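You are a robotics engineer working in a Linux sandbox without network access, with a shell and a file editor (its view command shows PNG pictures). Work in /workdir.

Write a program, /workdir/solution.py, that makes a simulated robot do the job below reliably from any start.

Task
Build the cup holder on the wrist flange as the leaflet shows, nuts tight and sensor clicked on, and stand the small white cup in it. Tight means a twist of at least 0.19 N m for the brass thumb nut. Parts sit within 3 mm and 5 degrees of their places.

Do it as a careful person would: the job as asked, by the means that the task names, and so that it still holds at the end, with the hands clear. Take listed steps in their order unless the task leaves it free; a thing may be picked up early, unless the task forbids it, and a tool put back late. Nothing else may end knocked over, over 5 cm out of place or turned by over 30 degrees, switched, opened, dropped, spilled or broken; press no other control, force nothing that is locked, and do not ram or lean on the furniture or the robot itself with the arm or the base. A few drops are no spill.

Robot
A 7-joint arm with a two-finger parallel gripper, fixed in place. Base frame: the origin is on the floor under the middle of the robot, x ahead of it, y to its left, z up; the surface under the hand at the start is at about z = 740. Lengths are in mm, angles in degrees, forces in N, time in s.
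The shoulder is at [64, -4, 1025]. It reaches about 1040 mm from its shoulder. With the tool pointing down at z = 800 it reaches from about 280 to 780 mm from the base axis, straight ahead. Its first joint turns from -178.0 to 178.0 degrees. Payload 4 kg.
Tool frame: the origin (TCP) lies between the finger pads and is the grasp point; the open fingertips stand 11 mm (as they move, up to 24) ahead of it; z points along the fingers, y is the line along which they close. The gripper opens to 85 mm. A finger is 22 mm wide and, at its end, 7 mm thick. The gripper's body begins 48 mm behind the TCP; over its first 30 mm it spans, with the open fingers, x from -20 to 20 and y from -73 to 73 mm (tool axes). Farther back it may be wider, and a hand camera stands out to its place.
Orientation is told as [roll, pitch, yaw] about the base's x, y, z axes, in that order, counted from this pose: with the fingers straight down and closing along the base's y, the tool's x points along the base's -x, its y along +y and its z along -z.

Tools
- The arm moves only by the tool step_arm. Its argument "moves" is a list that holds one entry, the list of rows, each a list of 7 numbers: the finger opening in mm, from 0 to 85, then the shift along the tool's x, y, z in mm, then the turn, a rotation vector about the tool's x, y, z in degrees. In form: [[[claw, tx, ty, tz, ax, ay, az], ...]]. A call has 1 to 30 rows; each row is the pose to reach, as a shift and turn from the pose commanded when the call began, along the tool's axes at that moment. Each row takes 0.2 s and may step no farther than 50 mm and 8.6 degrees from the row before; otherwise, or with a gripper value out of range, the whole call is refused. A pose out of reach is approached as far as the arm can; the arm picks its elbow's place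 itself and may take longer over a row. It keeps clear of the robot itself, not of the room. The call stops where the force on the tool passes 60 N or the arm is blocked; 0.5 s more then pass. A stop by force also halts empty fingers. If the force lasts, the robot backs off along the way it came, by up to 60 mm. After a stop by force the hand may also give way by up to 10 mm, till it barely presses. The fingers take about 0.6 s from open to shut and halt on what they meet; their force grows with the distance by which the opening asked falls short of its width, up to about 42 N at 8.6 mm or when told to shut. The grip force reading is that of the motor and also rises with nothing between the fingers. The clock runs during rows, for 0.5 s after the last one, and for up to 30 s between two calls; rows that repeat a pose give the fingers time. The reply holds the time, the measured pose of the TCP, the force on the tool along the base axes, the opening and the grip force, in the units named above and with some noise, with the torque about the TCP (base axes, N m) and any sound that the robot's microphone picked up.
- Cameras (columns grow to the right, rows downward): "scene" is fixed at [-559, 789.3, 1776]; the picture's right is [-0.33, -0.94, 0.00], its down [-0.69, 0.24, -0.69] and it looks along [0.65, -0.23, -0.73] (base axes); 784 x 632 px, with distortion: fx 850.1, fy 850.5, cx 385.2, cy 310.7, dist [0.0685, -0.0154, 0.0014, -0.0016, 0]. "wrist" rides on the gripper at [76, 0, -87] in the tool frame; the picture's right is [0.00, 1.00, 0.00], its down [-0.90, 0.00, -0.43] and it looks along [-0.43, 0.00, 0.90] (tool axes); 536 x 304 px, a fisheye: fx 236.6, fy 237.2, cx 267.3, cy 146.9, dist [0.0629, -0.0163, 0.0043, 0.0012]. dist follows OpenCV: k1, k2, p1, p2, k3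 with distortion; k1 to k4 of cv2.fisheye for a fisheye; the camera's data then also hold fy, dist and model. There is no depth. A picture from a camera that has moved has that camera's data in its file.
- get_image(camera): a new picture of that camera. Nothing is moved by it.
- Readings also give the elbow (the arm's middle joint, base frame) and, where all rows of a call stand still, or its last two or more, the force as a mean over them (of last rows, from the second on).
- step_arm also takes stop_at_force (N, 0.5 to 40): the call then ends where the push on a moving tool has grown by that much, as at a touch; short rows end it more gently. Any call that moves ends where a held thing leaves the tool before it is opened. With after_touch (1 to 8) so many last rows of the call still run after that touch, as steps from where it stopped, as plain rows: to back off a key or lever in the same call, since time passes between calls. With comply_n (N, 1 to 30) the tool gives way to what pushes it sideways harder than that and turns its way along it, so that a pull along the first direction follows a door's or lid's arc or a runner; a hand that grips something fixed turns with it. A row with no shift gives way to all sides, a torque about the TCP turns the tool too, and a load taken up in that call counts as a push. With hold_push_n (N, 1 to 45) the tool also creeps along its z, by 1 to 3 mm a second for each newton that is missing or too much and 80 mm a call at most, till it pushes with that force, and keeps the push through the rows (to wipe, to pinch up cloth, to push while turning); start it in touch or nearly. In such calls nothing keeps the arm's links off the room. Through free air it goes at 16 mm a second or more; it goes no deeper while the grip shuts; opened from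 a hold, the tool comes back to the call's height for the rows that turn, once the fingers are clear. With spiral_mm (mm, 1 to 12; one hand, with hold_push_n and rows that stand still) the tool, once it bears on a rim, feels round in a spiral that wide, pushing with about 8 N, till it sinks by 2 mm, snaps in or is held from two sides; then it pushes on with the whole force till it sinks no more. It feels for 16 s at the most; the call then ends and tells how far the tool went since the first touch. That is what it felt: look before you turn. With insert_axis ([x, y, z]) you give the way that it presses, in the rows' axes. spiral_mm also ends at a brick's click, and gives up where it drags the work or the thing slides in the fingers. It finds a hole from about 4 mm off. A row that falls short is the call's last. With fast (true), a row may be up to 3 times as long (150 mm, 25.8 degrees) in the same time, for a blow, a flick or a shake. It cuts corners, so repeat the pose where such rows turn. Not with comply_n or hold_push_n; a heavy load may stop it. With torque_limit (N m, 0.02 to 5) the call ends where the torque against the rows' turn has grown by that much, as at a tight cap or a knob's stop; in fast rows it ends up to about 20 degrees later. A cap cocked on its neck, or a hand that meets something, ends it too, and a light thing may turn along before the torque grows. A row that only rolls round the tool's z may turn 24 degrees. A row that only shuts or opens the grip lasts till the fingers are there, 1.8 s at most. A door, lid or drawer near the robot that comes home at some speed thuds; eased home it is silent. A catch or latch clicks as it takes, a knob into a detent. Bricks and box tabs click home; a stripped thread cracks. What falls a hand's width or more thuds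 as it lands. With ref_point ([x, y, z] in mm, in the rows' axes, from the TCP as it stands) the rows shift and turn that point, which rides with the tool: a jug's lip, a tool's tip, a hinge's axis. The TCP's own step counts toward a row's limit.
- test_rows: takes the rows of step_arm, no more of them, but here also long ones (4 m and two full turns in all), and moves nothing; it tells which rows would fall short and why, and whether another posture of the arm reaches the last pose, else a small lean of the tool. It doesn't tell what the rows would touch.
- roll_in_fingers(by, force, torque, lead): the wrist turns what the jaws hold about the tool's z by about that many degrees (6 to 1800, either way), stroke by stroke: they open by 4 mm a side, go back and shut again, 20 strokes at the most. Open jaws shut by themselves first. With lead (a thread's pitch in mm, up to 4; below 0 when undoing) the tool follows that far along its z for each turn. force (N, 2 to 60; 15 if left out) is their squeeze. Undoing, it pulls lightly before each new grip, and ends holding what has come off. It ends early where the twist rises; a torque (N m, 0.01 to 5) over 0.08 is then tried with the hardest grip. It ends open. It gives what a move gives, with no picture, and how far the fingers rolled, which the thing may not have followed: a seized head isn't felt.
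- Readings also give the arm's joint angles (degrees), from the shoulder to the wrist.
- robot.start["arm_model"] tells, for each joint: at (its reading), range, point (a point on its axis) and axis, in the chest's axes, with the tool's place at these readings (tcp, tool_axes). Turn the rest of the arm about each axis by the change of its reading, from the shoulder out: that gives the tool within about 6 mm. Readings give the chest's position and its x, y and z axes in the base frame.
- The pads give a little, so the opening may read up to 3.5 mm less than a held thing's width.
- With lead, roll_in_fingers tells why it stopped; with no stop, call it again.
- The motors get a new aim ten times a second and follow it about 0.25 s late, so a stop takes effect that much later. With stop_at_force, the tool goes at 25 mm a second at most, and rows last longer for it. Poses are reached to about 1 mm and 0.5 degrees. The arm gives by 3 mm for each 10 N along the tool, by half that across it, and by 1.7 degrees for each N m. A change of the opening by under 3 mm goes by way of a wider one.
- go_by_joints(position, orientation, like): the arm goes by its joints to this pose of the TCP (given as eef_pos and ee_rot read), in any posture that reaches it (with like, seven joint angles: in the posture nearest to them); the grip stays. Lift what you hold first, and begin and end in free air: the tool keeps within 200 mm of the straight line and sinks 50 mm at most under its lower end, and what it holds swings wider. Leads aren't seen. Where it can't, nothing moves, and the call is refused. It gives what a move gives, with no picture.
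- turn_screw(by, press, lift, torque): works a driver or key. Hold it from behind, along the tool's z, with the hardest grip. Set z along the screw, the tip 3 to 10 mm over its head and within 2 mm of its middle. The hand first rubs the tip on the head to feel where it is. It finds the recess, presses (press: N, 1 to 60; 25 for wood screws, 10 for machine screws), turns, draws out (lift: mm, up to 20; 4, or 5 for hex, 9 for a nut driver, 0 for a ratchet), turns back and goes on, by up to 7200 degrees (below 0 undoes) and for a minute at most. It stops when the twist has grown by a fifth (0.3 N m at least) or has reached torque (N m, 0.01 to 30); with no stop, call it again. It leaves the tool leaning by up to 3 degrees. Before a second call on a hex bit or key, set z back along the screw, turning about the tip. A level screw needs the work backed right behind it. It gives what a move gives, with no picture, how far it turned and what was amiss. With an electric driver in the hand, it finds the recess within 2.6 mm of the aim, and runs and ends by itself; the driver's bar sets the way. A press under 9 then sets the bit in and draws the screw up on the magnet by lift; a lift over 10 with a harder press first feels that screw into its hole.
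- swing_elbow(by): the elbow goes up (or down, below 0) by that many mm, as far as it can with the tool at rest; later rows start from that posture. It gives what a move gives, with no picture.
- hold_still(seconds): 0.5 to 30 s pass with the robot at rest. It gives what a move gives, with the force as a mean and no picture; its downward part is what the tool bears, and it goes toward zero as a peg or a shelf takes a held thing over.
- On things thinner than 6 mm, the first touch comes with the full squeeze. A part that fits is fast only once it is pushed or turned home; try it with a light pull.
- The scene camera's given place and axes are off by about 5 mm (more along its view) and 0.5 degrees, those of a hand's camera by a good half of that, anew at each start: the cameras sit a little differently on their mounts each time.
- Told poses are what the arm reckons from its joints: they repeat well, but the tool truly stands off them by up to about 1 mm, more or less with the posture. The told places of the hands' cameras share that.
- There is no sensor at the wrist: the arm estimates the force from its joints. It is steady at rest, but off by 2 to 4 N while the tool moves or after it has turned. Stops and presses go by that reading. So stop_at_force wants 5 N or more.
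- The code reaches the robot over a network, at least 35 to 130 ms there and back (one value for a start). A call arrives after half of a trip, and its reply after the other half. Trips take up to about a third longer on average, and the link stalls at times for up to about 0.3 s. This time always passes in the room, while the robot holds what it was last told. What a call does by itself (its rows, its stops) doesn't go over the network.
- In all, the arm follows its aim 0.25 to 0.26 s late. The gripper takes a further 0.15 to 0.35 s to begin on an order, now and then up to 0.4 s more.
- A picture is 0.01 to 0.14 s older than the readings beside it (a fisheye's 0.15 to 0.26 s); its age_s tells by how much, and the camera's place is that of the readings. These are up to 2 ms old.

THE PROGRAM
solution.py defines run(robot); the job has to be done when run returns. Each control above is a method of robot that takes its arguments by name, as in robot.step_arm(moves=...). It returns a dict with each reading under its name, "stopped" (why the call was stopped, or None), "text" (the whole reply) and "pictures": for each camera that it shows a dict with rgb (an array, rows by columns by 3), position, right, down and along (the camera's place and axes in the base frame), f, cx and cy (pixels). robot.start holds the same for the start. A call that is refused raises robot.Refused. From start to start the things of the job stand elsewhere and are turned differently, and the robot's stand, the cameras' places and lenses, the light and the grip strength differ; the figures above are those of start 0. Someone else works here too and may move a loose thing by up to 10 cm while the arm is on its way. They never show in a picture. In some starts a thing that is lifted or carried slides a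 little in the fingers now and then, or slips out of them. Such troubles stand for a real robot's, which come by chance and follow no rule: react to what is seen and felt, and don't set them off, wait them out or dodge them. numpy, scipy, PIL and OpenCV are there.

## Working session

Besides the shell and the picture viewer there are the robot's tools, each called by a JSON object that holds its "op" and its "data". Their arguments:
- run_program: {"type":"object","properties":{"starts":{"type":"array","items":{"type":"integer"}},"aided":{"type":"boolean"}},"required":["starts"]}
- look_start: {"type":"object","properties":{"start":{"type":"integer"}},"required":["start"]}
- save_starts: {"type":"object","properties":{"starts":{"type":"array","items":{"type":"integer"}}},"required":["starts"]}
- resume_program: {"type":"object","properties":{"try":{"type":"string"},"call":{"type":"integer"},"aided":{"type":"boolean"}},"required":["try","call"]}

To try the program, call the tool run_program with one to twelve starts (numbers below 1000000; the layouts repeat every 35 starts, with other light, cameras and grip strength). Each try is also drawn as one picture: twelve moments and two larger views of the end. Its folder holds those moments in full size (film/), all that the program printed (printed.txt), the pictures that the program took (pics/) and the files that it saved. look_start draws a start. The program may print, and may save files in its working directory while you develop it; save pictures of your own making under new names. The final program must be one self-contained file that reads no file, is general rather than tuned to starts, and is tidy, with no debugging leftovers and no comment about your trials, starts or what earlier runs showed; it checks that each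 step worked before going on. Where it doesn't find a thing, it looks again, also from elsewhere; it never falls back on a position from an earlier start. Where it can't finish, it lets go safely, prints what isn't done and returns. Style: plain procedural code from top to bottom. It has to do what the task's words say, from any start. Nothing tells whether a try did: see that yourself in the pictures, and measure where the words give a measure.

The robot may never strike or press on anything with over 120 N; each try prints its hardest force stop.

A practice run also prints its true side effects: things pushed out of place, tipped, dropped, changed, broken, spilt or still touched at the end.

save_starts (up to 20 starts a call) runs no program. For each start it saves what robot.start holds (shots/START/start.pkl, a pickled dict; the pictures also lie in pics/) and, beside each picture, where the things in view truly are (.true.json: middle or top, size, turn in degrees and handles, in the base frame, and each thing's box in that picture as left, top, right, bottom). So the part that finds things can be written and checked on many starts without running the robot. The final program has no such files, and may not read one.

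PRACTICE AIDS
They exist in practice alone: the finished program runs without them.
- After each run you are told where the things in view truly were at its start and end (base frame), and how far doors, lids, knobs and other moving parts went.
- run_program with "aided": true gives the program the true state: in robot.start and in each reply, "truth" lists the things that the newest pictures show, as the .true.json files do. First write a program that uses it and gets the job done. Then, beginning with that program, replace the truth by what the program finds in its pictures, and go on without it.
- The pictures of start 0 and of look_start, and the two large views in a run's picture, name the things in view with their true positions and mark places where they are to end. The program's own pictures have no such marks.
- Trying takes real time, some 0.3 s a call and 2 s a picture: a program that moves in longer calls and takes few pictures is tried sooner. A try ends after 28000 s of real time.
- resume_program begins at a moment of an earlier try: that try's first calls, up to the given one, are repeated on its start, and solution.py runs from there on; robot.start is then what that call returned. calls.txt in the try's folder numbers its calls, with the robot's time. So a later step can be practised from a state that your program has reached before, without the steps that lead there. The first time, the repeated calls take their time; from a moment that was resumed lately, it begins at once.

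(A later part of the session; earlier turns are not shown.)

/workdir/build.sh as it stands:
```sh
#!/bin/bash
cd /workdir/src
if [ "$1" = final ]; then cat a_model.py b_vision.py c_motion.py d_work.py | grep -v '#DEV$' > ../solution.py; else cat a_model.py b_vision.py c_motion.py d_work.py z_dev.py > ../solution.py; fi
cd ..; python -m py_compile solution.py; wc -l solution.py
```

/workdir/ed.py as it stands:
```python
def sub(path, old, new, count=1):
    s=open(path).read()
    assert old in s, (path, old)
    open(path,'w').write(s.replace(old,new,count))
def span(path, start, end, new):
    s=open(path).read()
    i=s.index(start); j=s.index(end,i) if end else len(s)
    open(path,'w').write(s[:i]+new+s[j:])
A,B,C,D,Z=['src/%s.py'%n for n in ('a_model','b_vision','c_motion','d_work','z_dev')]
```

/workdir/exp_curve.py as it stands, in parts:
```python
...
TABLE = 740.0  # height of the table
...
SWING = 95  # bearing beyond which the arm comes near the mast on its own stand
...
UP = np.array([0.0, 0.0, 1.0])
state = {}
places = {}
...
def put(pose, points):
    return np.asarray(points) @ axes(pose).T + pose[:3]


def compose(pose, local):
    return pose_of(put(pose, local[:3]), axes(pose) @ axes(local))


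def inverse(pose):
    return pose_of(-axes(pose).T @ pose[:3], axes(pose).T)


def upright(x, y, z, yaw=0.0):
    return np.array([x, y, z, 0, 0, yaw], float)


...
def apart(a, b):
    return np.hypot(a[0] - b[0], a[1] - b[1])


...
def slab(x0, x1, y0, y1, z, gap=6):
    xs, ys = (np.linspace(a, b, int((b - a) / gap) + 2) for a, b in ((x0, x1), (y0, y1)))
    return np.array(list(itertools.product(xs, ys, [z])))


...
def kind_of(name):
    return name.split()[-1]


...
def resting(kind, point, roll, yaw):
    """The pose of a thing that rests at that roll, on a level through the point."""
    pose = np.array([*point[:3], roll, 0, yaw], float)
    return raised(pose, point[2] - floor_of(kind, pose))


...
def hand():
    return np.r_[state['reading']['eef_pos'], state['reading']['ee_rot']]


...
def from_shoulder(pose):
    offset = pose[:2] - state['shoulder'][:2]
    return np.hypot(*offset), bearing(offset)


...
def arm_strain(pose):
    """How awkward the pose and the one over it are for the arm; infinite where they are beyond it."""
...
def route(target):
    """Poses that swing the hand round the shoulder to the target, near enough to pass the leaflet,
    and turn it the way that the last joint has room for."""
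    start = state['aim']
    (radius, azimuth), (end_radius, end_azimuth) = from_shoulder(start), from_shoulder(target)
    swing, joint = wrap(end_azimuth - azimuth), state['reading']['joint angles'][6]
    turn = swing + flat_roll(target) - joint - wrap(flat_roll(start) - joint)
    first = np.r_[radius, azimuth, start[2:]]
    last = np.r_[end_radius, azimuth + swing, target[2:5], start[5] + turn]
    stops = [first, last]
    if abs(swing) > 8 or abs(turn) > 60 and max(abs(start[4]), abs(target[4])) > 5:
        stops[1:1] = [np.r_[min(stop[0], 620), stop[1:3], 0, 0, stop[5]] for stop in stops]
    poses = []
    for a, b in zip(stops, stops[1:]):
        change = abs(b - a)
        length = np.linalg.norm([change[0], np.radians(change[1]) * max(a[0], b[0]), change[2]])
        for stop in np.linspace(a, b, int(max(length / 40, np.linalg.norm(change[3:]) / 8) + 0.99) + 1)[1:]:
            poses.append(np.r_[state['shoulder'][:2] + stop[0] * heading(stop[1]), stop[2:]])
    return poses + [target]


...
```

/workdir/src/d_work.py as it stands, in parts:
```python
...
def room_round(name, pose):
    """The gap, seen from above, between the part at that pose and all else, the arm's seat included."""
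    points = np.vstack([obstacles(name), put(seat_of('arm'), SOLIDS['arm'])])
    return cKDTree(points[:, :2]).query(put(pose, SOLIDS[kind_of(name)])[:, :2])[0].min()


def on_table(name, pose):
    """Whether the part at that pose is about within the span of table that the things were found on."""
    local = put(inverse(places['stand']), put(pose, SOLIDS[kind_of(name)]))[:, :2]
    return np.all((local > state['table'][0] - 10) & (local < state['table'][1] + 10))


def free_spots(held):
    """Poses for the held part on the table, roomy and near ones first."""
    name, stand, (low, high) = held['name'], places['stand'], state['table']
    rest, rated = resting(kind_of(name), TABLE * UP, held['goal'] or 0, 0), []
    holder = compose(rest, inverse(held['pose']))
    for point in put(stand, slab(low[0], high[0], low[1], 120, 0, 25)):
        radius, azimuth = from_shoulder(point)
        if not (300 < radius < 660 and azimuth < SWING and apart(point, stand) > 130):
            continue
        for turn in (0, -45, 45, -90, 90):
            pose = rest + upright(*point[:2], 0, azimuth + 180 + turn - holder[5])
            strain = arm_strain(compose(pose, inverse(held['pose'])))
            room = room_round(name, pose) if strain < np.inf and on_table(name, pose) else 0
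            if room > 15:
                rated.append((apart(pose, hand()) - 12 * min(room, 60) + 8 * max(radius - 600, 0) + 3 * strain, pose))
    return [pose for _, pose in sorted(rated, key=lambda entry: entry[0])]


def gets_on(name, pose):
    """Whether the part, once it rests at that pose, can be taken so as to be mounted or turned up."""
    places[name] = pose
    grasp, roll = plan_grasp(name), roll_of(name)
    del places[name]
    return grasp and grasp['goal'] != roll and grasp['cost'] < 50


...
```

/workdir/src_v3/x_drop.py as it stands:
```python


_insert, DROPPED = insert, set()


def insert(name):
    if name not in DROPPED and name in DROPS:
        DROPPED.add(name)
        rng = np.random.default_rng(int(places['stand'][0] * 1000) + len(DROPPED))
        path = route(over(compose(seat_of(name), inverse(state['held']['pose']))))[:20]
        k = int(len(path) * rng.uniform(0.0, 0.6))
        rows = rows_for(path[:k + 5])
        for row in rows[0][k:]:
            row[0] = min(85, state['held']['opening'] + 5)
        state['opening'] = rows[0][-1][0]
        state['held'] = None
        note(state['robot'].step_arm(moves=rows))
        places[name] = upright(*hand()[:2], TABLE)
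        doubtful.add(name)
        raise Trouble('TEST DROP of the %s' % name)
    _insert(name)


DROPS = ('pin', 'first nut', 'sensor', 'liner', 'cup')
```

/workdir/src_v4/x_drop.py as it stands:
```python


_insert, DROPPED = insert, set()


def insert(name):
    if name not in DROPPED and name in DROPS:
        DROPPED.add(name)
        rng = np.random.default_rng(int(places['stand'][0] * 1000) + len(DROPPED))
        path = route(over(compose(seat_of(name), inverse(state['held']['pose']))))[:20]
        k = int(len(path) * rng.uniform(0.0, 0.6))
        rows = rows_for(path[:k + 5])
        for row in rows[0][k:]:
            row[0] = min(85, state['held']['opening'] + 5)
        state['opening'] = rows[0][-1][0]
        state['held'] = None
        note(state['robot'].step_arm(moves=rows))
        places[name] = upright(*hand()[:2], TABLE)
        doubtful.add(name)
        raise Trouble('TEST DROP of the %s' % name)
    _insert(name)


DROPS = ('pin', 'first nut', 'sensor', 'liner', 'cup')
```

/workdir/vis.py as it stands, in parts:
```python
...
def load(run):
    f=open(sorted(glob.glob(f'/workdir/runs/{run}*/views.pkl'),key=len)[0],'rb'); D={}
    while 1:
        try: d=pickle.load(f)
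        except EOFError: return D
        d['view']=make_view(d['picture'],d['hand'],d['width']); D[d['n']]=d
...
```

```bash
cd /workdir && cat src/x_drop.py; python - <<'EOF'
import glob,json,numpy as np
# where the hand looked after a slip in the final runs: sequence of calls
for d in sorted(glob.glob('runs/033_start*')):
    t=open(d+'/printed.txt').read()
    if 'slipped' not in t: continue
    print(d, t.count('slipped'))
    out=[]
    for p in sorted(glob.glob(d+'/pics/*wrist.json'))[12:]:
        j=json.load(open(p)); 
        out.append('%s(%d,%d,%d)'%(p.split('/')[-1][:3],*j['position']))
    print('  ',' '.join(out[:34]))
EOF
```

```text
_insert, _install, DROPPED = insert, install, set()


def drops():
    early = int(places['stand'][0] / 3) % 2 == 0
    return ('pin', 'spacer', 'arm') if early else ('second nut', 'sensor', 'liner', 'cup')


def insert(name):
    if name not in DROPPED and name in drops():
        DROPPED.add(name)
        rng = np.random.default_rng(int(places['stand'][0] * 1000) + len(DROPPED))
        target = over(compose(seat_of(name), inverse(state['held']['pose'])))
        travel(target + upright(*(rng.uniform(0, 1) ** 2 * 40 * heading(rng.uniform(0, 360))), 0))
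        state['opening'] = min(85, state['held']['opening'])
        state['held'] = None
        grip(state['opening'])
        places[name] = upright(*hand()[:2], TABLE)
        doubtful.add(name)
        raise Trouble('TEST DROP of the %s' % name)
    _insert(name)


def install(name):
    if name == 'first nut' and 'pin' in drops():
        raise Trouble('TEST END')
    _install(name)
runs/033_start105 2
   057(532,445,1003) 062(533,444,885) 080(259,847,1028) 084(258,845,928) 103(159,589,1003) 108(294,654,1003) 112(359,519,1003) 117(278,630,1003) 122(279,629,906) 130(159,591,1003) 134(295,656,1003) 139(360,520,1003) 143(260,623,1003) 148(260,623,878) 163(147,609,1003) 167(281,679,1002) 172(350,544,1002) 176(276,465,953) 180(276,464,825) 199(159,590,1003) 204(294,655,1002) 209(360,519,1003) 213(279,628,1003) 217(279,628,906) 226(470,555,966) 232(470,556,1003) 236(290,477,1002) 240(290,476,874) 244(291,476,848) 251(471,555,977) 257(471,555,1003) 262(107,717,1002) 266(106,717,886) 270(106,717,853)
runs/033_start106 3
   057(300,315,1003) 062(301,318,907) 072(161,324,1003) 077(309,350,1003) 082(336,202,1003) 087(301,314,1003) 092(301,315,906) 102(365,520,967) 108(365,520,1002) 113(222,616,1002) 117(222,617,874) 122(222,616,849) 129(365,520,978) 136(365,520,999) 142(-29,739,1008) 146(-29,736,887) 163(7,578,1003) 167(4,576,886) 172(5,577,852) 180(288,489,980) 185(288,490,1002) 190(203,578,1002) 194(203,578,880) 203(158,560,1003) 207(293,623,1003) 212(358,487,1003) 219(214,585,1002) 223(214,585,881) 239(223,641,1002) 243(223,638,880) 253(238,538,1002) 257(382,580,1003) 261(425,435,1002) 267(265,523,1106)
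runs/033_start108 3
   059(-9,713,1003) 063(-8,713,906) 074(140,569,1003) 079(274,637,1003) 084(343,502,1002) 091(38,629,954) 095(35,631,824) 115(4,603,1002) 120(119,701,1003) 124(217,586,1002) 129(110,671,1003) 133(109,672,907) 142(295,591,966) 148(294,591,1002) 152(-116,740,1024) 157(-117,739,894) 167(-235,632,1003) 172(-154,736,1003) 176(-30,694,1002) 180(-100,728,1023) 185(-100,727,893) 203(203,373,1003) 207(201,372,874) 211(201,373,849) 218(294,591,977) 224(294,590,999) 230(123,701,1014) 234(124,701,893) 250(131,603,1003) 254(133,605,886) 258(132,606,853) 266(217,559,981) 271(217,560,999) 276(359,483,1003)
runs/033_start109 2
   058(533,485,1002) 063(532,487,880) 081(301,573,1003) 085(300,573,906) 095(146,555,1002) 100(282,620,1002) 104(347,483,1003) 111(151,633,953) 115(140,623,825) 129(122,611,1003) 134(252,685,1003) 138(326,554,1003) 144(87,613,953) 148(87,616,825) 168(144,607,1003) 172(277,677,1003) 176(347,544,1002) 181(265,651,1003) 185(264,650,906) 194(435,592,967) 200(435,592,1003) 204(82,703,1004) 208(81,703,874) 213(82,703,849) 219(436,591,977) 232(408,402,1003) 236(409,403,873) 241(409,402,849) 247(435,591,977) 254(435,591,998) 259(270,742,1029) 263(270,741,909) 280(125,654,1002) 284(255,730,1002)
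runs/033_start118 1
   057(484,404,1003) 062(485,405,943) 080(55,768,1014) 084(56,764,918) 097(58,468,1003) 102(183,548,1003) 106(264,421,1003) 112(86,461,1106) 117(177,519,1105) 121(235,427,1106) 127(170,363,1003) 131(316,395,1003) 136(349,249,1002) 142(280,539,1106) 146(384,568,1106) 151(413,465,1106) 156(390,377,1160) 161(279,466,1160) 165(148,522,1160) 169(9,542,1160) 174(474,262,1160) 178(526,131,1159) 182(543,-9,1160) 188(57,468,1003) 193(184,548,1002) 197(264,421,1003) 203(86,462,1105) 207(177,519,1106) 211(235,427,1106) 217(280,540,1106) 221(383,569,1106) 225(412,465,1106) 231(390,377,1160) 235(279,465,1159)
runs/033_start121 3
   058(262,775,1024) 062(263,774,926) 081(81,663,1002) 085(82,665,907) 096(258,491,1003) 101(405,520,1002) 105(436,373,1003) 112(244,603,954) 116(241,604,826) 136(-7,578,1002) 140(106,676,1002) 145(205,561,1002) 149(230,559,953) 153(231,559,825) 171(-8,578,1003) 175(105,676,1003) 180(204,562,1003) 184(98,646,1003) 188(99,646,907) 197(400,486,966) 203(400,486,1002) 207(-47,582,1003) 211(-48,581,874) 216(-48,580,848) 222(399,486,978) 229(400,486,1003) 233(323,626,1003) 237(321,626,887) 242(321,625,853) 247(157,616,1003) 252(292,682,1003) 256(358,548,1002) 260(314,629,1003) 264(314,629,886)
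runs/033_start122 1
   056(496,354,1003) 061(494,354,888) 079(160,690,1002) 083(161,688,906) 093(401,486,966) 099(400,485,1003) 104(54,626,1003) 108(63,625,874) 113(64,624,848) 120(400,486,977) 126(400,485,1003) 131(262,690,1003) 135(260,690,886) 140(260,689,854) 145(211,671,1003) 150(338,703,1003) 154(408,592,1003) 160(259,688,1003) 164(259,688,886) 169(259,688,852) 175(322,455,980) 181(323,455,1002) 185(284,594,1004) 189(284,594,880) 198(422,507,984) 219(443,458,1003) 223(684,240,1003) 227(683,239,881) 235(379,464,983) 255(402,411,1002) 259(470,283,1002) 264(470,284,888) 272(323,454,984) 277(324,454,1002)
runs/033_start134 1
   057(360,208,1003) 062(359,209,907) 072(366,519,967) 076(366,520,942) 080(365,520,1002) 085(128,684,1001) 089(127,687,873) 094(126,687,848) 101(366,520,977) 109(366,520,1000) 114(272,606,1003) 118(269,609,887) 123(269,609,853) 130(122,577,1002) 134(254,650,1003) 139(328,518,1001) 143(269,608,1002) 148(270,608,886) 152(270,608,852) 159(397,381,982) 165(396,381,1003) 169(566,252,1002) 174(567,251,880) 183(387,543,982) 203(400,523,1002) 207(72,442,1001) 211(73,442,880) 219(344,499,984) 242(358,477,1002) 246(571,310,1003) 250(571,310,887) 258(289,488,986) 263(288,489,1003) 267(395,423,1003)
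```

```bash
cd /workdir && cp -r src src_v7 && python - <<'EOF'
from ed import *
sub(C, '''    """Poses that swing the hand round the shoulder to the target, near enough to pass the leaflet,
    and turn it the way that the last joint has room for."""
    start = state['aim']
''', '''    """Poses that swing the hand round the shoulder to the target, near enough to pass the leaflet,
    and turn it the way that the last joint has room for. A part is carried at half the pace."""
    start, pace = state['aim'], 20 if state['held'] else 40
''')
sub(C, "int(max(length / 40, ", "int(max(length / pace, ")
span(D, "def free_spots(held):", "def gets_on", '''def free_spots(held):
    """Poses for the held part on the table; those that are roomy, near and back from its front edge come first."""
    name, stand, (low, high) = held['name'], places['stand'], state['table']
    rest, rated = resting(kind_of(name), TABLE * UP, held['goal'] or 0, 0), []
    holder = compose(rest, inverse(held['pose']))
    for local in slab(low[0], high[0], low[1], 120, 0, 25):
        point = put(stand, local)
        radius, azimuth = from_shoulder(point)
        if not (300 < radius < 660 and azimuth < SWING and apart(point, stand) > 130):
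            continue
        cost = apart(point, hand()) + 8 * max(radius - 600, 0) + 4 * max(low[1] + 100 - local[1], 0)
        for turn in (0, -45, 45, -90, 90):
            pose = rest + upright(*point[:2], 0, azimuth + 180 + turn - holder[5])
            strain = arm_strain(compose(pose, inverse(held['pose'])))
            room = room_round(name, pose) if strain < np.inf and on_table(name, pose) else 0
            if room > 15:
                rated.append((cost - 12 * min(room, 60) + 3 * strain, pose))
    return [pose for _, pose in sorted(rated, key=lambda entry: entry[0])]


''')
EOF
cat t12.py; cat vis.py | head -20; tail -40 t12.out | cut -c1-260
```

```text
import sys,time,pickle,os
from solution import *
import solution as S, geo
S.dev_log=lambda *a:None
LY=pickle.load(open('layouts.pkl','rb'))
def setup(i):
    st,lf=LY[i]
    if i==28: st=upright(380,534,740,-45)
    places.clear(); mounted.clear(); doubtful.clear(); places['stand']=st; places['leaflet']=lf
    for t in geo.truth(i):
        k=t['name'].split()[-1]; p=upright(*t['centre'][:2],740,t['yaw'])
        if k in('leaflet','carton'): continue
        if k=='plate': k='spacer'; p[5]+=90
        if k=='arm': p=compose(p,upright(-49.5,0,0))
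        if k=='nut': k='second nut' if 'first nut' in places else 'first nut'
        places[k]=p
    state.update(shoulder=np.array([64,-4,1025.]),held=None,aim=upright(*st[:2],940,-130))
    spread = put(inverse(st), obstacles(None))[:, :2]; state['table'] = spread.min(axis=0), spread.max(axis=0)
out=[]
def goto(*p,**k):
    state['aim']=p[-1]; state['reading']=dict(eef_pos=p[-1][:3],ee_rot=p[-1][3:])
S.travel=S.move=goto; S.feel=lambda p,**k:goto(raised(p,3.3)); S.grip=lambda o:None
def pick(name):
    g=plan_grasp(name); kind=kind_of(name)
    if not g: out.append('**%s NONE d%d**'%(name,from_shoulder(places[name])[0])); return None
    room=clearance(g['pose'],g['opening'],obstacles(name))
    roll, pts, part = roll_of(name), solid(name), places.pop(name)
    goto(g['pose']); w=way_out(pts,g['width']); o=obstacles(None); gap=cKDTree(o[o[:,2]>pts[:,2].max(),:2]).query(pts[:,:2])[0].min()
    if gap<=6: out.append('<<%s under, gap %.0f, out %s>>'%(name,gap,w[:2].round()))
    if kind in ROLLS: part = turned(kind, part, roll, part[5] + g['spin'])
    state['held']=dict(g,name=name,pose=compose(inverse(g['pose']),part)); goto(g['pose'])
    if g['goal'] is not None or room<6: out.append('%s r%d>%s t%d g%.0f j%d/%d'%(kind[:3],roll,g['goal'],g['pose'][4],room,*posture(g['pose'])[2:]))
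    return g['goal'] is None
def down():
    if not state['held']: return
    name=state['held']['name']
    try: put_down(); p=state['aim']; out.append('>%d t%d j%d/%d'%(room_round(name,places[name]),p[4],*posture(p)[2:]))
    except Trouble: out.append('**NOSPOT**'); places[name]=upright(300,200,740); state['held']=None
S.pick_up=pick; S.put_down=down
if __name__=='__main__':
  for i in range(35):
    if i in (6,10,34): continue
    setup(i); out.clear(); t0=time.time()
    for name in SEATS:
        if name in('pin','arm'): out.append('['); clear_the_way(); out.append(']')
        for _ in range(3):
            r=pick(name)
            if r or r is None: break
            down()
        state['held']=None; places[name]=seat_of(name); mounted.append(name)
    print(i,' '.join(out).replace('[ ]',''),'%.0fs'%(time.time()-t0),flush=True)
import pickle,glob,sys
from solution import *
import solution as S, geo
S.dev_log=lambda *a:None
def load(run):
    f=open(sorted(glob.glob(f'/workdir/runs/{run}*/views.pkl'),key=len)[0],'rb'); D={}
    while 1:
        try: d=pickle.load(f)
        except EOFError: return D
        d['view']=make_view(d['picture'],d['hand'],d['width']); D[d['n']]=d
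def use(d):
    state['mount']=d['mount']; state['table colour']=d['colour']; places.clear(); places.update(d['places']); mounted[:]=d['mounted']
    return d['view']
def crop(view,samples,pose,size=360,text='',scr=()):
    sight=open_sight(view,scr); pts,found,n,w=find_edges(view,sight,samples,pose,state['mount'],1.5)
    al=project(view,put(pose,samples[:,:3])); uv=project(view,put(pose,pts)); c=(al.min(0)+al.max(0))/2; k=size/2/max(np.ptp(al,axis=0).max()*.7,14)
    M=np.array([[k,0,size/2-k*c[0]],[0,k,size/2-k*c[1]]]); im=cv2.warpAffine(view['rgb']*(.6+.4*sight[...,None]),M,(size,size),flags=cv2.INTER_CUBIC).clip(0,255).astype(np.uint8)
    for u,f,ww in zip(uv@M[:,:2].T+M[:,2],found@M[:,:2].T+M[:,2],w):
        cv2.circle(im,(int(u[0]*16),int(u[1]*16)),20,(255,0,0),-1,cv2.LINE_AA,4)
        if ww>.3: cv2.circle(im,(int(f[0]*16),int(f[1]*16)),14,(0,255,0),-1,cv2.LINE_AA,4)
0 [ >36 ] pin t29 r78 o30 s695 >63  1s
1   arm t5 r99 o72 s662 >80 nut t0 r8 o40 s565 >70 4s
2 [ >61 ]  1s
3  spa t20 r99 o85 s687 >71  arm t10 r99 o42 s688 >45 1s
4 [ >71 ]  arm t20 r40 o72 s689 >23 1s
5   arm t29 r99 o42 s669 >79 1s
7 [ >64 ]  arm t10 r99 o72 s683 >89 2s
8   arm t10 r99 o72 s676 >92 1s
9   1s
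11   arm t29 r99 o42 s672 >68 1s
12 [ sen t0 r3 o25 s590 >72 ]  2s
13 [ >74 ] pin t5 r51 o30 s687 >65  1s
14   arm t0 r18 o72 s661 **NOSPOT** >22 nut t0 r4 o40 s549 1s
15  spa t29 r71 o85 s701 >62  arm t10 r99 o72 s698 >40 nut t5 r4 o40 s693 >60 4s
16  pin t20 r43 o30 s658 >67  1s
17 [ >61 ]  2s
18 [ >62 ]  1s
19 [ >62 ]  arm t0 r99 o72 s659 >119 1s
20  pin t9 r31 o30 s672 >65  arm t29 r99 o72 s702 >57 1s
21 [ >61 ] spa t10 r50 o85 s674 >50  arm t29 r99 o72 s690 >31 1s
22 [ >61 ]  arm t29 r99 o42 s703 >72 sen t4 r27 o32 s680 >75 2s
23 [ >81 ]  arm t20 r67 o42 s675 >60 1s
24  pin t20 r75 o30 s692 >63 spa t20 r99 o85 s704 >39  arm t0 r9 o72 s661 >17 1s
25 [ >65 ] spa t10 r99 o72 s690 >73  1s
26 [ >59 ]  arm t10 r99 o42 s708 >89 2s
27 [ sen t0 r6 o32 s516 >55 ]  arm t39 r99 o42 s676 >59 nut t10 r19 o40 s663 >59 2s
28 [ >64 sen t-4 r6 o32 s683 >51 ]  arm t20 r75 o72 s683 **NOSPOT** >94 nut t5 r6 o40 s519 >58 12s
29   0s
30 [ >110 ] pin t20 r99 o30 s708 >72  cup t10 r99 o74 s672 >202 1s
31 [ >67 ] spa t5 r9 o72 s688 >67  lin t10 r7 o74 s710 >72 cup t20 r99 o74 s665 >99 2s
32 [ sen t0 r5 o32 s560 >64 ]  arm t10 r94 o72 s672 >19 cup t5 r62 o74 s681 >86 2s
33   arm t10 r99 o42 s680 >49 1s
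```

```bash
cd /workdir && nproc && sed -i "s/out.append('>%d t%d j%d\/%d'%(room_round(name,places\[name\]),p\[4\],\*posture(p)\[2:\]))/out.append('>%d t%d j%d\/%d E%d'%(room_round(name,places[name]),p[4],*posture(p)[2:],put(inverse(places['stand']),places[name][:3])[1]-state['table'][0][1]))/" t12.py && mkdir -p /tmp/old && cp final_033.py /tmp/old/solution.py && cp t12.py /tmp/old/ && ./build.sh final && (OMP_NUM_THREADS=1 PYTHONPATH=/workdir python /tmp/old/t12.py > /tmp/old.out 2>&1 & OMP_NUM_THREADS=1 python t12.py > /tmp/new.out 2>&1; wait); paste -d'\n' /tmp/old.out /tmp/new.out | cut -c1-250
```

```text
2
1371 solution.py
Traceback (most recent call last):
0 [ >30 t0 j59/0 E97 ] pin r0>0 t29 g78 j40/-3 >53 t29 j44/-83 E145  6s
  File "/tmp/old/t12.py", line 2, in <module>
1   arm r0>0 t5 g102 j59/28 >72 t4 j62/51 E124 nut r0>0 t0 g8 j48/65 >70 t0 j71/0 E224 18s
    from solution import *
2 [ >62 t0 j61/0 E148 ]  8s
  File "/tmp/old/solution.py", line 9, in <module>
3  spa r0>0 t20 g85 j60/-71 >28 t19 j50/-65 E145  arm r0>0 t10 g97 j67/-85 >63 t10 j63/-54 E169 5s
    import cv2
4 [ >58 t0 j70/0 E163 ]  arm r0>0 t29 g74 j56/-81 >40 t29 j92/-108 E140 5s
ModuleNotFoundError: No module named 'cv2'
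5   arm r0>0 t29 g74 j38/43 >63 t29 j44/76 E94 3s

7 [ >50 t0 j72/0 E214 ]  arm r0>0 t10 g97 j60/-39 >95 t10 j51/0 E119 11s

8   arm r0>0 t10 g97 j56/-1 >63 t10 j58/-55 E266 3s

9   3s

11   arm r0>0 t29 g74 j38/37 >54 t29 j44/-77 E190 3s

12 [ sen r0>None t0 g3 j52/-43 >66 t0 j56/0 E124 ]  17s

13 [ >62 t0 j58/0 E123 ] pin r0>0 t10 g51 j55/0 >51 t10 j54/0 E172  9s

14   arm r0>0 t0 g18 j63/-28 >30 t0 j71/-46 E166 5s

15  spa r0>0 t40 g54 j55/-92 >61 t40 j75/130 E47  arm r0>0 t20 g85 j39/-15 >45 t20 j44/-73 E47 nut r0>0 t5 g4 j67/-30 >65 t5 j52/0 E94 17s

16  pin r0>0 t20 g43 j43/-1 >61 t20 j49/-66 E123  4s

17 [ >65 t0 j56/0 E117 ]  16s

18 [ >40 t0 j65/0 E163 ]  6s

19 [ >59 t0 j58/0 E93 ]  arm r0>0 t0 g106 j63/-40 >130 t0 j67/0 E140 9s

20  pin r0>0 t9 g31 j57/-3 >62 t9 j51/-55 E142  arm r0>0 t39 g54 j38/76 >49 t40 j88/-118 E142 4s

21 [ >67 t0 j65/0 E70 ] spa r0>0 t10 g73 j62/66 >47 t9 j59/-53 E189  arm r0>0 t29 g70 j51/67 >30 t29 j41/94 E141 5s

22 [ >60 t0 j69/0 E298 ]  arm r0>0 t39 g57 j36/-71 >110 t39 j79/118 E99 sen r0>0 t10 g18 j52/5 >76 t10 j52/0 E149 8s

23 [ >60 t0 j62/0 E167 ]  arm r0>0 t20 g67 j50/-46 >58 t20 j49/-70 E119 9s

24  pin r0>0 t29 g58 j33/-38 >62 t29 j44/-83 E70 spa r0>0 t29 g70 j43/-64 >26 t29 j44/83 E70  arm r0>0 t0 g9 j63/67 >33 t0 j76/-46 E211 5s

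25  spa r0>0 t10 g97 j61/-57 >78 t9 j51/0 E142  <<cup under, gap 0, out [ -0. -15.]>> 3s

26 [ >73 t0 j71/0 E257 ]  arm r0>0 t19 g89 j42/-12 >103 t20 j52/59 E187 10s

27 [ >59 t0 j67/0 E187 ]  arm r0>0 t39 g57 j31/-54 >16 t39 j40/-100 E117 nut r0>0 t10 g19 j54/-10 >55 t9 j53/0 E117 13s

28 [ >70 t0 j61/0 E118 sen r0>0 t-4 g6 j65/149 >55 t-5 j67/0 E94 ]  arm r0>0 t20 g83 j49/29 >40 t19 j84/-105 E165 nut r0>0 t5 g6 j36/-17 >53 t5 j53/50 E71 46s

29   1s

30 [ >61 t0 j71/0 E198 ] pin r0>0 t30 g91 j30/-7 >69 t30 j72/-120 E99  cup r0>0 t10 g132 j58/-3 >189 t10 j54/0 E149 11s

31 [ lin r0>0 t20 g49 j42/9 >78 t19 j66/111 E140 >70 t0 j73/0 E70 ] spa r0>0 t5 g9 j65/-23 >48 t4 j63/95 E140  cup r0>0 t20 g118 j46/4 >71 t19 j49/-66 E46 8s

32 [ >59 t0 j61/0 E95 ]  arm r0>0 t10 g97 j57/-30 >49 t9 j69/102 E143 cup r0>0 t9 g63 j55/-10 >80 t9 j53/0 E167 13s

33   arm r0>0 t10 g101 j58/0 >52 t10 j64/-48 E165 3s
```

```bash
cd /workdir && OMP_NUM_THREADS=1 PYTHONPATH=$PYTHONPATH:/workdir python /tmp/old/t12.py > /tmp/old.out 2>&1; cut -c1-250 /tmp/old.out; for f in old new; do echo $f $(grep -o ' E-\?[0-9]*' /tmp/$f.out | tr -d ' E' | sort -n | tr '\n' ' '); echo rooms $(grep -o ' >[0-9]*' /tmp/$f.out | tr -d ' >' | sort -n | tr '\n' ' '); done
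```

```text
0 [ >30 t0 j59/0 E97 ] pin r0>0 t29 g78 j40/-3 >53 t29 j44/-83 E145  5s
1   arm r0>0 t5 g102 j59/28 >72 t4 j62/51 E124 nut r0>0 t0 g8 j48/65 >70 t0 j71/0 E224 18s
2 [ >62 t0 j61/0 E148 ]  8s
3  spa r0>0 t20 g85 j60/-71 >68 t19 j57/-119 E72  arm r0>0 t10 g97 j67/-85 >63 t10 j63/-54 E169 4s
4 [ >58 t0 j70/0 E163 ]  arm r0>0 t29 g74 j56/-81 >40 t29 j92/-108 E140 5s
5   arm r0>0 t29 g74 j38/43 >70 t29 j44/-77 E70 3s
7 [ >58 t0 j53/0 E47 ]  arm r0>0 t10 g97 j60/-39 >127 t10 j51/0 E95 9s
8   arm r0>0 t10 g97 j56/-1 >63 t10 j58/-55 E266 4s
9   3s
11   arm r0>0 t29 g74 j38/37 >54 t29 j44/-77 E190 4s
12 [ sen r0>None t0 g3 j52/-43 >66 t0 j56/0 E124 ]  16s
13 [ >62 t0 j58/0 E123 ] pin r0>0 t10 g51 j55/0 >51 t10 j54/0 E172  9s
14   arm r0>0 t0 g18 j63/-28 >30 t0 j71/-46 E166 6s
15  spa r0>0 t40 g54 j55/-92 >61 t40 j75/130 E47  arm r0>0 t20 g85 j39/-15 >45 t20 j44/-73 E47 nut r0>0 t5 g4 j67/-30 >67 t4 j53/0 E70 17s
16  pin r0>0 t20 g43 j43/-1 >61 t20 j49/-66 E123  5s
17 [ >73 t0 j54/0 E94 ]  16s
18 [ >61 t0 j52/0 E23 ]  6s
19 [ >59 t0 j58/0 E93 ]  arm r0>0 t0 g106 j63/-40 >130 t0 j67/0 E140 9s
20  pin r0>0 t9 g31 j57/-3 >75 t9 j59/-102 E47  arm r0>0 t39 g54 j38/76 >49 t40 j88/-118 E142 4s
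21 [ >67 t0 j65/0 E70 ] spa r0>0 t10 g73 j62/66 >47 t9 j59/-53 E189  arm r0>0 t29 g70 j51/67 >30 t29 j41/94 E141 5s
22 [ >60 t0 j69/0 E298 ]  arm r0>0 t39 g57 j36/-71 >110 t39 j79/118 E99 sen r0>0 t10 g18 j52/5 >76 t10 j52/0 E149 9s
23 [ >60 t0 j62/0 E167 ]  arm r0>0 t20 g67 j50/-46 >58 t20 j49/-70 E119 9s
24  pin r0>0 t29 g58 j33/-38 >62 t29 j44/-83 E70 spa r0>0 t29 g70 j43/-64 >26 t29 j44/83 E70  arm r0>0 t0 g9 j63/67 >27 t0 j73/-92 E70 5s
25  spa r0>0 t10 g97 j61/-57 >78 t9 j51/0 E142  <<cup under, gap 0, out [ -0. -15.]>> 3s
26 [ >73 t0 j71/0 E257 ]  arm r0>0 t19 g89 j42/-12 >103 t20 j52/59 E187 10s
27 [ >59 t0 j53/0 E23 ]  arm r0>0 t39 g57 j31/-54 >53 t39 j43/93 E46 nut r0>0 t10 g19 j54/-10 >55 t9 j53/0 E117 13s
28 [ >62 t0 j59/0 E94 sen r0>0 t-4 g6 j65/149 >60 t-5 j64/0 E47 ]  arm r0>0 t20 g83 j49/29 >40 t19 j84/-105 E165 nut r0>0 t5 g6 j36/-17 >57 t5 j61/0 E23 51s
29   1s
30 [ >61 t0 j71/0 E198 ] pin r0>0 t30 g91 j30/-7 >68 t30 j79/113 E24  cup r0>0 t10 g132 j58/-3 >189 t10 j54/0 E149 11s
31 [ lin r0>0 t20 g49 j42/9 >76 t19 j49/-66 E23 >56 t0 j63/0 E23 ] spa r0>0 t5 g9 j65/-23 >58 t4 j56/-49 E140  cup r0>0 t20 g118 j46/4 >104 t19 j49/-66 E23 8s
32 [ >59 t0 j61/0 E95 ]  arm r0>0 t10 g97 j57/-30 >36 t9 j60/-55 E47 cup r0>0 t9 g63 j55/-10 >80 t9 j53/0 E167 14s
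33   arm r0>0 t10 g101 j58/0 >62 t10 j63/-49 E47 3s
old 23 23 23 23 23 23 24 46 47 47 47 47 47 47 47 70 70 70 70 70 70 72 93 94 94 95 95 97 99 117 119 123 123 124 124 140 140 140 141 142 142 145 148 149 149 163 165 166 167 167 169 172 187 189 190 198 224 257 266 298
rooms 26 27 30 30 30 36 40 40 45 47 49 51 53 53 54 55 56 57 58 58 58 58 59 59 59 60 60 60 61 61 61 61 62 62 62 62 62 63 63 66 67 67 68 68 70 70 72 73 73 75 76 76 78 80 103 104 110 127 130 189
new 46 47 47 70 70 70 70 71 93 94 94 94 95 97 99 99 117 117 117 118 119 119 123 123 124 124 140 140 140 140 141 142 142 142 143 145 145 148 149 149 163 163 165 165 166 167 167 169 172 187 187 189 190 198 211 214 224 257 266 298
rooms 16 26 28 30 30 30 33 40 40 40 45 47 48 49 49 50 51 52 53 53 54 55 55 58 58 59 59 59 60 60 61 61 61 62 62 62 62 63 63 63 65 65 66 67 69 70 70 70 71 72 73 76 78 78 80 95 103 110 130 189
```

```bash
cd /workdir && python lint.py | grep -v shadows; awk 'length>120' solution.py | wc -l; cp solution.py final_034.py
```

```text
unused top set()
long []
0
```

{"op": "run_program", "data": {"starts": [118,213,217,223,228,230,237,238,240,241,242,243], "aided": false}}

```text
start 118: the program ran to its end; ended at 512 s after 396 calls; force stops 0; side effects: none; picture: runs/034_start118/film.png
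truly, at the start (base frame, mm): brass centring pin middle [56.0, 708.0, 760.0], turned 85.0 degrees; black spacer plate middle [65.0, 572.0, 746.0], turned 140.0 degrees; beige ring arm middle [205.0, 679.0, 750.0], turned 37.0 degrees; blue ring liner middle [572.0, 336.0, 752.0], turned 80.0 degrees; small white vanilla cup middle [410.0, 424.0, 781.0], turned -108.0 degrees; brass thumb nut middle [221.0, 494.0, 747.0], turned 168.0 degrees; brass thumb nut middle [248.0, 330.0, 747.0], turned -1.0 degrees; orange cup sensor middle [503.0, 191.0, 751.0], turned 77.0 degrees
truly, at the end (base frame, mm): brass centring pin middle [347.0, 503.0, 828.0], turned 76.0 degrees; black spacer plate middle [83.0, 568.0, 746.0], turned 140.0 degrees; beige ring arm middle [205.0, 679.0, 750.0], turned 37.0 degrees; blue ring liner middle [572.0, 336.0, 752.0], turned 80.0 degrees; small white vanilla cup middle [439.0, 316.0, 781.0], turned -53.0 degrees; brass thumb nut middle [221.0, 494.0, 747.0], turned 168.0 degrees; brass thumb nut middle [248.0, 330.0, 747.0], turned -1.0 degrees; orange cup sensor middle [503.0, 191.0, 751.0], turned 77.0 degrees
Trying again: the pin slipped out of the fingers
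Trying again: the spacer slipped out of the fingers
Trying again: the spacer is not in sight
Trying again: the spacer is not in sight
Trying again: the spacer is not in sight
Stopped: the spacer could not be mounted
Not done: spacer, arm, first nut, second nut, sensor, liner, cup

start 213: the program ran to its end; ended at 805 s after 325 calls; force stops 0; side effects: none; picture: runs/034_start213/film.png
truly, at the start (base frame, mm): brass centring pin middle [-9.0, 636.0, 760.0], turned 20.0 degrees; black spacer plate middle [-142.0, 711.0, 746.0], turned 119.0 degrees; beige ring arm middle [83.0, 743.0, 750.0], turned 103.0 degrees; blue ring liner middle [155.0, 402.0, 752.0], turned 130.0 degrees; small white vanilla cup middle [353.0, 607.0, 781.0], turned 66.0 degrees; brass thumb nut middle [358.0, 406.0, 747.0], turned -9.0 degrees; brass thumb nut middle [476.0, 213.0, 747.0], turned 70.0 degrees; orange cup sensor middle [137.0, 525.0, 751.0], turned -98.0 degrees; steel pin block middle [14.0, 537.0, 748.0], turned -45.0 degrees
truly, at the end (base frame, mm): brass centring pin middle [241.0, 538.0, 828.0], turned -25.0 degrees; black spacer plate middle [240.0, 538.0, 826.0], turned 135.0 degrees; beige ring arm middle [276.0, 503.0, 842.0], turned -45.0 degrees; blue ring liner middle [306.0, 473.0, 838.0], turned -170.0 degrees; small white vanilla cup middle [305.0, 473.0, 870.0], turned 125.0 degrees; brass thumb nut middle [262.0, 559.0, 851.0], turned -80.0 degrees; brass thumb nut middle [219.0, 516.0, 851.0], turned 58.0 degrees; orange cup sensor middle [272.0, 507.0, 856.0], turned -9.0 degrees; leaflet middle [542.0, 674.0, 873.0], turned -44.0 degrees; steel pin block middle [14.0, 537.0, 748.0], turned -45.0 degrees
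Trying again: the spacer slipped out of the fingers
The cup holder is built and the cup stands in it.

start 217: the program ran to its end; ended at 1693 s after 1011 calls; force stops 0; side effects: holder nut on the floor; picture: runs/034_start217/film.png
truly, at the start (base frame, mm): brass centring pin middle [92.0, 596.0, 760.0], turned -10.0 degrees; black spacer plate middle [230.0, 513.0, 746.0], turned -164.0 degrees; beige ring arm middle [237.0, 701.0, 750.0], turned -43.0 degrees; blue ring liner middle [448.0, 172.0, 752.0], turned -16.0 degrees; small white vanilla cup middle [467.0, 363.0, 781.0], turned -40.0 degrees; brass thumb nut middle [438.0, 541.0, 747.0], turned 165.0 degrees; brass thumb nut middle [371.0, 512.0, 747.0], turned 54.0 degrees; orange cup sensor middle [496.0, 302.0, 751.0], turned 72.0 degrees; steel pin block middle [191.0, 431.0, 748.0], turned -45.0 degrees
truly, at the end (base frame, mm): brass centring pin middle [417.0, 431.0, 828.0], turned -55.0 degrees; black spacer plate middle [417.0, 431.0, 826.0], turned 135.0 degrees; beige ring arm middle [452.0, 396.0, 842.0], turned -45.0 degrees; blue ring liner middle [448.0, 172.0, 752.0], turned -16.0 degrees; small white vanilla cup middle [582.0, 302.0, 781.0], turned 20.0 degrees; brass thumb nut middle [438.0, 453.0, 851.0], turned 127.0 degrees; orange cup sensor middle [496.0, 302.0, 751.0], turned 72.0 degrees; leaflet middle [607.0, 642.0, 873.0], turned -44.0 degrees; steel pin block middle [191.0, 431.0, 748.0], turned -45.0 degrees
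Trying again: the spacer slipped out of the fingers
Trying again: the second nut slipped out of the fingers
Trying again: the second nut is not in sight
Trying again: the second nut is not in sight
Trying again: the second nut is not in sight
Stopped: the second nut could not be mounted
Not done: second nut, sensor, liner, cup

start 223: the program ran to its end; ended at 766 s after 279 calls; force stops 0; side effects: none; picture: runs/034_start223/film.png
truly, at the start (base frame, mm): brass centring pin middle [56.0, 708.0, 760.0], turned 85.0 degrees; black spacer plate middle [65.0, 572.0, 746.0], turned 140.0 degrees; beige ring arm middle [205.0, 679.0, 750.0], turned 37.0 degrees; blue ring liner middle [572.0, 336.0, 752.0], turned 80.0 degrees; small white vanilla cup middle [410.0, 424.0, 781.0], turned -108.0 degrees; brass thumb nut middle [221.0, 494.0, 747.0], turned 168.0 degrees; brass thumb nut middle [248.0, 330.0, 747.0], turned -1.0 degrees; orange cup sensor middle [503.0, 191.0, 751.0], turned 77.0 degrees; steel pin block middle [120.0, 502.0, 748.0], turned -45.0 degrees
truly, at the end (base frame, mm): brass centring pin middle [346.0, 502.0, 828.0], turned 40.0 degrees; black spacer plate middle [346.0, 503.0, 826.0], turned 135.0 degrees; beige ring arm middle [381.0, 467.0, 842.0], turned -45.0 degrees; blue ring liner middle [411.0, 437.0, 838.0], turned -175.0 degrees; small white vanilla cup middle [411.0, 437.0, 870.0], turned 37.0 degrees; brass thumb nut middle [325.0, 481.0, 851.0], turned 120.0 degrees; brass thumb nut middle [368.0, 523.0, 851.0], turned -46.0 degrees; orange cup sensor middle [378.0, 471.0, 856.0], turned -163.0 degrees; leaflet middle [653.0, 595.0, 873.0], turned -50.0 degrees; steel pin block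 middle [120.0, 502.0, 748.0], turned -45.0 degrees
The cup holder is built and the cup stands in it.

start 228: the program ran to its end; ended at 788 s after 308 calls; force stops 0; side effects: none; picture: runs/034_start228/film.png
truly, at the start (base frame, mm): brass centring pin middle [173.0, 642.0, 760.0], turned 73.0 degrees; black spacer plate middle [51.0, 665.0, 746.0], turned -169.0 degrees; beige ring arm middle [284.0, 584.0, 750.0], turned 156.0 degrees; blue ring liner middle [447.0, 230.0, 752.0], turned -158.0 degrees; small white vanilla cup middle [464.0, 372.0, 781.0], turned -117.0 degrees; brass thumb nut middle [131.0, 609.0, 747.0], turned 57.0 degrees; brass thumb nut middle [550.0, 192.0, 747.0], turned -33.0 degrees; orange cup sensor middle [575.0, 348.0, 751.0], turned 146.0 degrees
truly, at the end (base frame, mm): brass centring pin middle [382.0, 467.0, 828.0], turned 43.0 degrees; black spacer plate middle [381.0, 466.0, 826.0], turned 135.0 degrees; beige ring arm middle [417.0, 432.0, 842.0], turned -45.0 degrees; blue ring liner middle [447.0, 402.0, 838.0], turned -53.0 degrees; small white vanilla cup middle [447.0, 402.0, 870.0], turned -29.0 degrees; brass thumb nut middle [403.0, 488.0, 851.0], turned -9.0 degrees; brass thumb nut middle [361.0, 445.0, 851.0], turned -24.0 degrees; orange cup sensor middle [413.0, 436.0, 856.0], turned -109.0 degrees; leaflet middle [547.0, 662.0, 873.0], turned -43.0 degrees; steel pin block middle [156.0, 467.0, 748.0], turned -45.0 degrees
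The cup holder is built and the cup stands in it.

start 230: the program ran to its end; ended at 1368 s after 607 calls; force stops 0; side effects: none; picture: runs/034_start230/film.png
truly, at the start (base frame, mm): brass centring pin middle [393.0, 643.0, 760.0], turned -180.0 degrees; black spacer plate middle [237.0, 573.0, 746.0], turned 174.0 degrees; beige ring arm middle [155.0, 819.0, 750.0], turned -156.0 degrees; blue ring liner middle [324.0, 380.0, 752.0], turned -160.0 degrees; small white vanilla cup middle [458.0, 166.0, 781.0], turned 37.0 degrees; brass thumb nut middle [91.0, 563.0, 747.0], turned -92.0 degrees; brass thumb nut middle [503.0, 418.0, 747.0], turned 75.0 degrees; orange cup sensor middle [496.0, 235.0, 751.0], turned 74.0 degrees; steel pin block middle [120.0, 502.0, 748.0], turned -45.0 degrees
truly, at the end (base frame, mm): brass centring pin middle [347.0, 502.0, 828.0], turned -92.0 degrees; black spacer plate middle [346.0, 503.0, 826.0], turned 135.0 degrees; beige ring arm middle [382.0, 468.0, 842.0], turned -45.0 degrees; blue ring liner middle [412.0, 438.0, 838.0], turned -55.0 degrees; small white vanilla cup middle [412.0, 437.0, 870.0], turned 142.0 degrees; brass thumb nut middle [325.0, 481.0, 851.0], turned 66.0 degrees; brass thumb nut middle [368.0, 523.0, 851.0], turned 67.0 degrees; orange cup sensor middle [378.0, 471.0, 856.0], turned 179.0 degrees; leaflet middle [647.0, 573.0, 873.0], turned -47.0 degrees; steel pin block middle [120.0, 502.0, 748.0], turned -45.0 degrees
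Trying again: the pin slipped out of the fingers
Trying again: the pin slipped out of the fingers
Trying again: the arm slipped out of the fingers
Trying again: the second nut slipped out of the fingers
The cup holder is built and the cup stands in it.

start 237: the program ran to its end; ended at 851 s after 336 calls; force stops 0; side effects: none; picture: runs/034_start237/film.png
truly, at the start (base frame, mm): brass centring pin middle [433.0, 471.0, 760.0], turned 117.0 degrees; black spacer plate middle [202.0, 480.0, 746.0], turned 87.0 degrees; beige ring arm middle [109.0, 868.0, 750.0], turned 65.0 degrees; blue ring liner middle [345.0, 368.0, 752.0], turned 56.0 degrees; small white vanilla cup middle [388.0, 263.0, 781.0], turned -26.0 degrees; brass thumb nut middle [324.0, 666.0, 747.0], turned -92.0 degrees; brass thumb nut middle [130.0, 666.0, 747.0], turned 162.0 degrees; orange cup sensor middle [317.0, 442.0, 751.0], turned 136.0 degrees; steel pin block middle [85.0, 537.0, 748.0], turned -45.0 degrees
truly, at the end (base frame, mm): brass centring pin middle [311.0, 538.0, 828.0], turned 117.0 degrees; black spacer plate middle [311.0, 538.0, 826.0], turned 135.0 degrees; beige ring arm middle [346.0, 503.0, 842.0], turned -45.0 degrees; blue ring liner middle [376.0, 473.0, 838.0], turned 131.0 degrees; small white vanilla cup middle [376.0, 472.0, 870.0], turned 64.0 degrees; brass thumb nut middle [332.0, 559.0, 851.0], turned -122.0 degrees; brass thumb nut middle [290.0, 516.0, 851.0], turned 108.0 degrees; orange cup sensor middle [342.0, 507.0, 856.0], turned 168.0 degrees; leaflet middle [579.0, 662.0, 873.0], turned -40.0 degrees; steel pin block middle [85.0, 537.0, 748.0], turned -45.0 degrees
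The cup holder is built and the cup stands in it.

start 238: the program ran to its end; ended at 802 s after 302 calls; force stops 0; side effects: none; picture: runs/034_start238/film.png
truly, at the start (base frame, mm): brass centring pin middle [143.0, 667.0, 760.0], turned 106.0 degrees; black spacer plate middle [45.0, 640.0, 746.0], turned 113.0 degrees; beige ring arm middle [234.0, 775.0, 750.0], turned -176.0 degrees; blue ring liner middle [224.0, 491.0, 752.0], turned 21.0 degrees; small white vanilla cup middle [422.0, 448.0, 781.0], turned -128.0 degrees; brass thumb nut middle [344.0, 470.0, 747.0], turned -71.0 degrees; brass thumb nut middle [548.0, 419.0, 747.0], turned -91.0 degrees; orange cup sensor middle [426.0, 596.0, 751.0], turned 118.0 degrees; steel pin block middle [156.0, 537.0, 748.0], turned -45.0 degrees
truly, at the end (base frame, mm): brass centring pin middle [382.0, 538.0, 828.0], turned 77.0 degrees; black spacer plate middle [382.0, 538.0, 826.0], turned 135.0 degrees; beige ring arm middle [417.0, 503.0, 842.0], turned -45.0 degrees; blue ring liner middle [447.0, 473.0, 838.0], turned 81.0 degrees; small white vanilla cup middle [448.0, 473.0, 870.0], turned -67.0 degrees; brass thumb nut middle [403.0, 559.0, 851.0], turned -101.0 degrees; brass thumb nut middle [361.0, 516.0, 851.0], turned -123.0 degrees; orange cup sensor middle [413.0, 507.0, 856.0], turned 52.0 degrees; leaflet middle [584.0, 752.0, 873.0], turned -42.0 degrees; steel pin block middle [156.0, 537.0, 748.0], turned -45.0 degrees
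The cup holder is built and the cup stands in it.

start 240: the program ran to its end; ended at 825 s after 340 calls; force stops 0; side effects: none; picture: runs/034_start240/film.png
truly, at the start (base frame, mm): brass centring pin middle [229.0, 798.0, 760.0], turned 72.0 degrees; black spacer plate middle [146.0, 518.0, 746.0], turned 8.0 degrees; beige ring arm middle [334.0, 574.0, 750.0], turned 144.0 degrees; blue ring liner middle [640.0, 200.0, 752.0], turned -134.0 degrees; small white vanilla cup middle [754.0, 217.0, 781.0], turned -120.0 degrees; brass thumb nut middle [415.0, 226.0, 747.0], turned 68.0 degrees; brass thumb nut middle [512.0, 175.0, 747.0], turned -127.0 degrees; orange cup sensor middle [519.0, 370.0, 751.0], turned -10.0 degrees; steel pin block middle [191.0, 431.0, 748.0], turned -45.0 degrees
truly, at the end (base frame, mm): brass centring pin middle [417.0, 432.0, 828.0], turned 117.0 degrees; black spacer plate middle [417.0, 432.0, 826.0], turned -45.0 degrees; beige ring arm middle [452.0, 397.0, 842.0], turned -45.0 degrees; blue ring liner middle [483.0, 367.0, 838.0], turned 38.0 degrees; small white vanilla cup middle [481.0, 367.0, 870.0], turned 4.0 degrees; brass thumb nut middle [396.0, 410.0, 851.0], turned 48.0 degrees; brass thumb nut middle [438.0, 453.0, 851.0], turned -149.0 degrees; orange cup sensor middle [448.0, 401.0, 856.0], turned 113.0 degrees; leaflet middle [636.0, 636.0, 873.0], turned -45.0 degrees; steel pin block middle [191.0, 431.0, 748.0], turned -45.0 degrees
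Trying again: the liner slipped out of the fingers
The cup holder is built and the cup stands in it.

start 241: the program ran to its end; ended at 872 s after 368 calls; force stops 0; side effects: none; picture: runs/034_start241/film.png
truly, at the start (base frame, mm): brass centring pin middle [507.0, 282.0, 760.0], turned -42.0 degrees; black spacer plate middle [710.0, 299.0, 746.0], turned -87.0 degrees; beige ring arm middle [541.0, 459.0, 750.0], turned -72.0 degrees; blue ring liner middle [819.0, 116.0, 752.0], turned -166.0 degrees; small white vanilla cup middle [837.0, -42.0, 781.0], turned -93.0 degrees; brass thumb nut middle [701.0, 73.0, 747.0], turned 167.0 degrees; brass thumb nut middle [581.0, 115.0, 747.0], turned 85.0 degrees; orange cup sensor middle [611.0, 319.0, 751.0], turned -75.0 degrees; steel pin block middle [438.0, 184.0, 748.0], turned -45.0 degrees
truly, at the end (base frame, mm): brass centring pin middle [665.0, 184.0, 828.0], turned -27.0 degrees; black spacer plate middle [665.0, 184.0, 826.0], turned -45.0 degrees; beige ring arm middle [700.0, 149.0, 842.0], turned -45.0 degrees; blue ring liner middle [730.0, 119.0, 838.0], turned -94.0 degrees; small white vanilla cup middle [730.0, 120.0, 870.0], turned 83.0 degrees; brass thumb nut middle [643.0, 163.0, 851.0], turned -149.0 degrees; brass thumb nut middle [686.0, 205.0, 851.0], turned 71.0 degrees; orange cup sensor middle [696.0, 153.0, 856.0], turned 29.0 degrees; leaflet middle [952.0, 318.0, 873.0], turned -45.0 degrees; steel pin block middle [438.0, 184.0, 748.0], turned -45.0 degrees
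Trying again: the liner slipped out of the fingers
The cup holder is built and the cup stands in it.

start 242: the program ran to its end; ended at 803 s after 323 calls; force stops 0; side effects: none; picture: runs/034_start242/film.png
truly, at the start (base frame, mm): brass centring pin middle [49.0, 669.0, 760.0], turned -115.0 degrees; black spacer plate middle [294.0, 604.0, 746.0], turned -78.0 degrees; beige ring arm middle [184.0, 755.0, 750.0], turned 143.0 degrees; blue ring liner middle [546.0, 205.0, 752.0], turned -16.0 degrees; small white vanilla cup middle [616.0, 434.0, 781.0], turned 147.0 degrees; brass thumb nut middle [242.0, 421.0, 747.0], turned -82.0 degrees; brass thumb nut middle [333.0, 389.0, 747.0], turned 92.0 degrees; orange cup sensor middle [396.0, 443.0, 751.0], turned 147.0 degrees; steel pin block middle [156.0, 537.0, 748.0], turned -45.0 degrees
truly, at the end (base frame, mm): brass centring pin middle [382.0, 538.0, 828.0], turned -160.0 degrees; black spacer plate middle [382.0, 538.0, 826.0], turned -45.0 degrees; beige ring arm middle [417.0, 502.0, 842.0], turned -45.0 degrees; blue ring liner middle [447.0, 472.0, 838.0], turned 88.0 degrees; small white vanilla cup middle [446.0, 473.0, 870.0], turned -131.0 degrees; brass thumb nut middle [403.0, 559.0, 851.0], turned -141.0 degrees; brass thumb nut middle [361.0, 516.0, 851.0], turned 45.0 degrees; orange cup sensor middle [413.0, 506.0, 856.0], turned -33.0 degrees; leaflet middle [519.0, 721.0, 873.0], turned -37.0 degrees; steel pin block middle [156.0, 537.0, 748.0], turned -45.0 degrees
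The cup holder is built and the cup stands in it.

start 243: the program ran to its end; ended at 718 s after 263 calls; force stops 0; side effects: none; picture: runs/034_start243/film.png
truly, at the start (base frame, mm): brass centring pin middle [232.0, 325.0, 760.0], turned -126.0 degrees; black spacer plate middle [41.0, 620.0, 746.0], turned 115.0 degrees; beige ring arm middle [178.0, 729.0, 750.0], turned 81.0 degrees; blue ring liner middle [564.0, 357.0, 752.0], turned 83.0 degrees; small white vanilla cup middle [416.0, 598.0, 781.0], turned -33.0 degrees; brass thumb nut middle [475.0, 270.0, 747.0], turned -5.0 degrees; brass thumb nut middle [467.0, 409.0, 747.0], turned 92.0 degrees; orange cup sensor middle [490.0, 179.0, 751.0], turned 8.0 degrees
truly, at the end (base frame, mm): brass centring pin middle [346.0, 502.0, 828.0], turned -141.0 degrees; black spacer plate middle [346.0, 502.0, 826.0], turned 135.0 degrees; beige ring arm middle [381.0, 467.0, 842.0], turned -45.0 degrees; blue ring liner middle [410.0, 437.0, 838.0], turned 173.0 degrees; small white vanilla cup middle [411.0, 437.0, 870.0], turned 42.0 degrees; brass thumb nut middle [325.0, 481.0, 851.0], turned -23.0 degrees; brass thumb nut middle [368.0, 523.0, 851.0], turned 136.0 degrees; orange cup sensor middle [377.0, 471.0, 856.0], turned 127.0 degrees; leaflet middle [572.0, 694.0, 873.0], turned -50.0 degrees; steel pin block middle [120.0, 502.0, 748.0], turned -45.0 degrees
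The cup holder is built and the cup stands in it.
```

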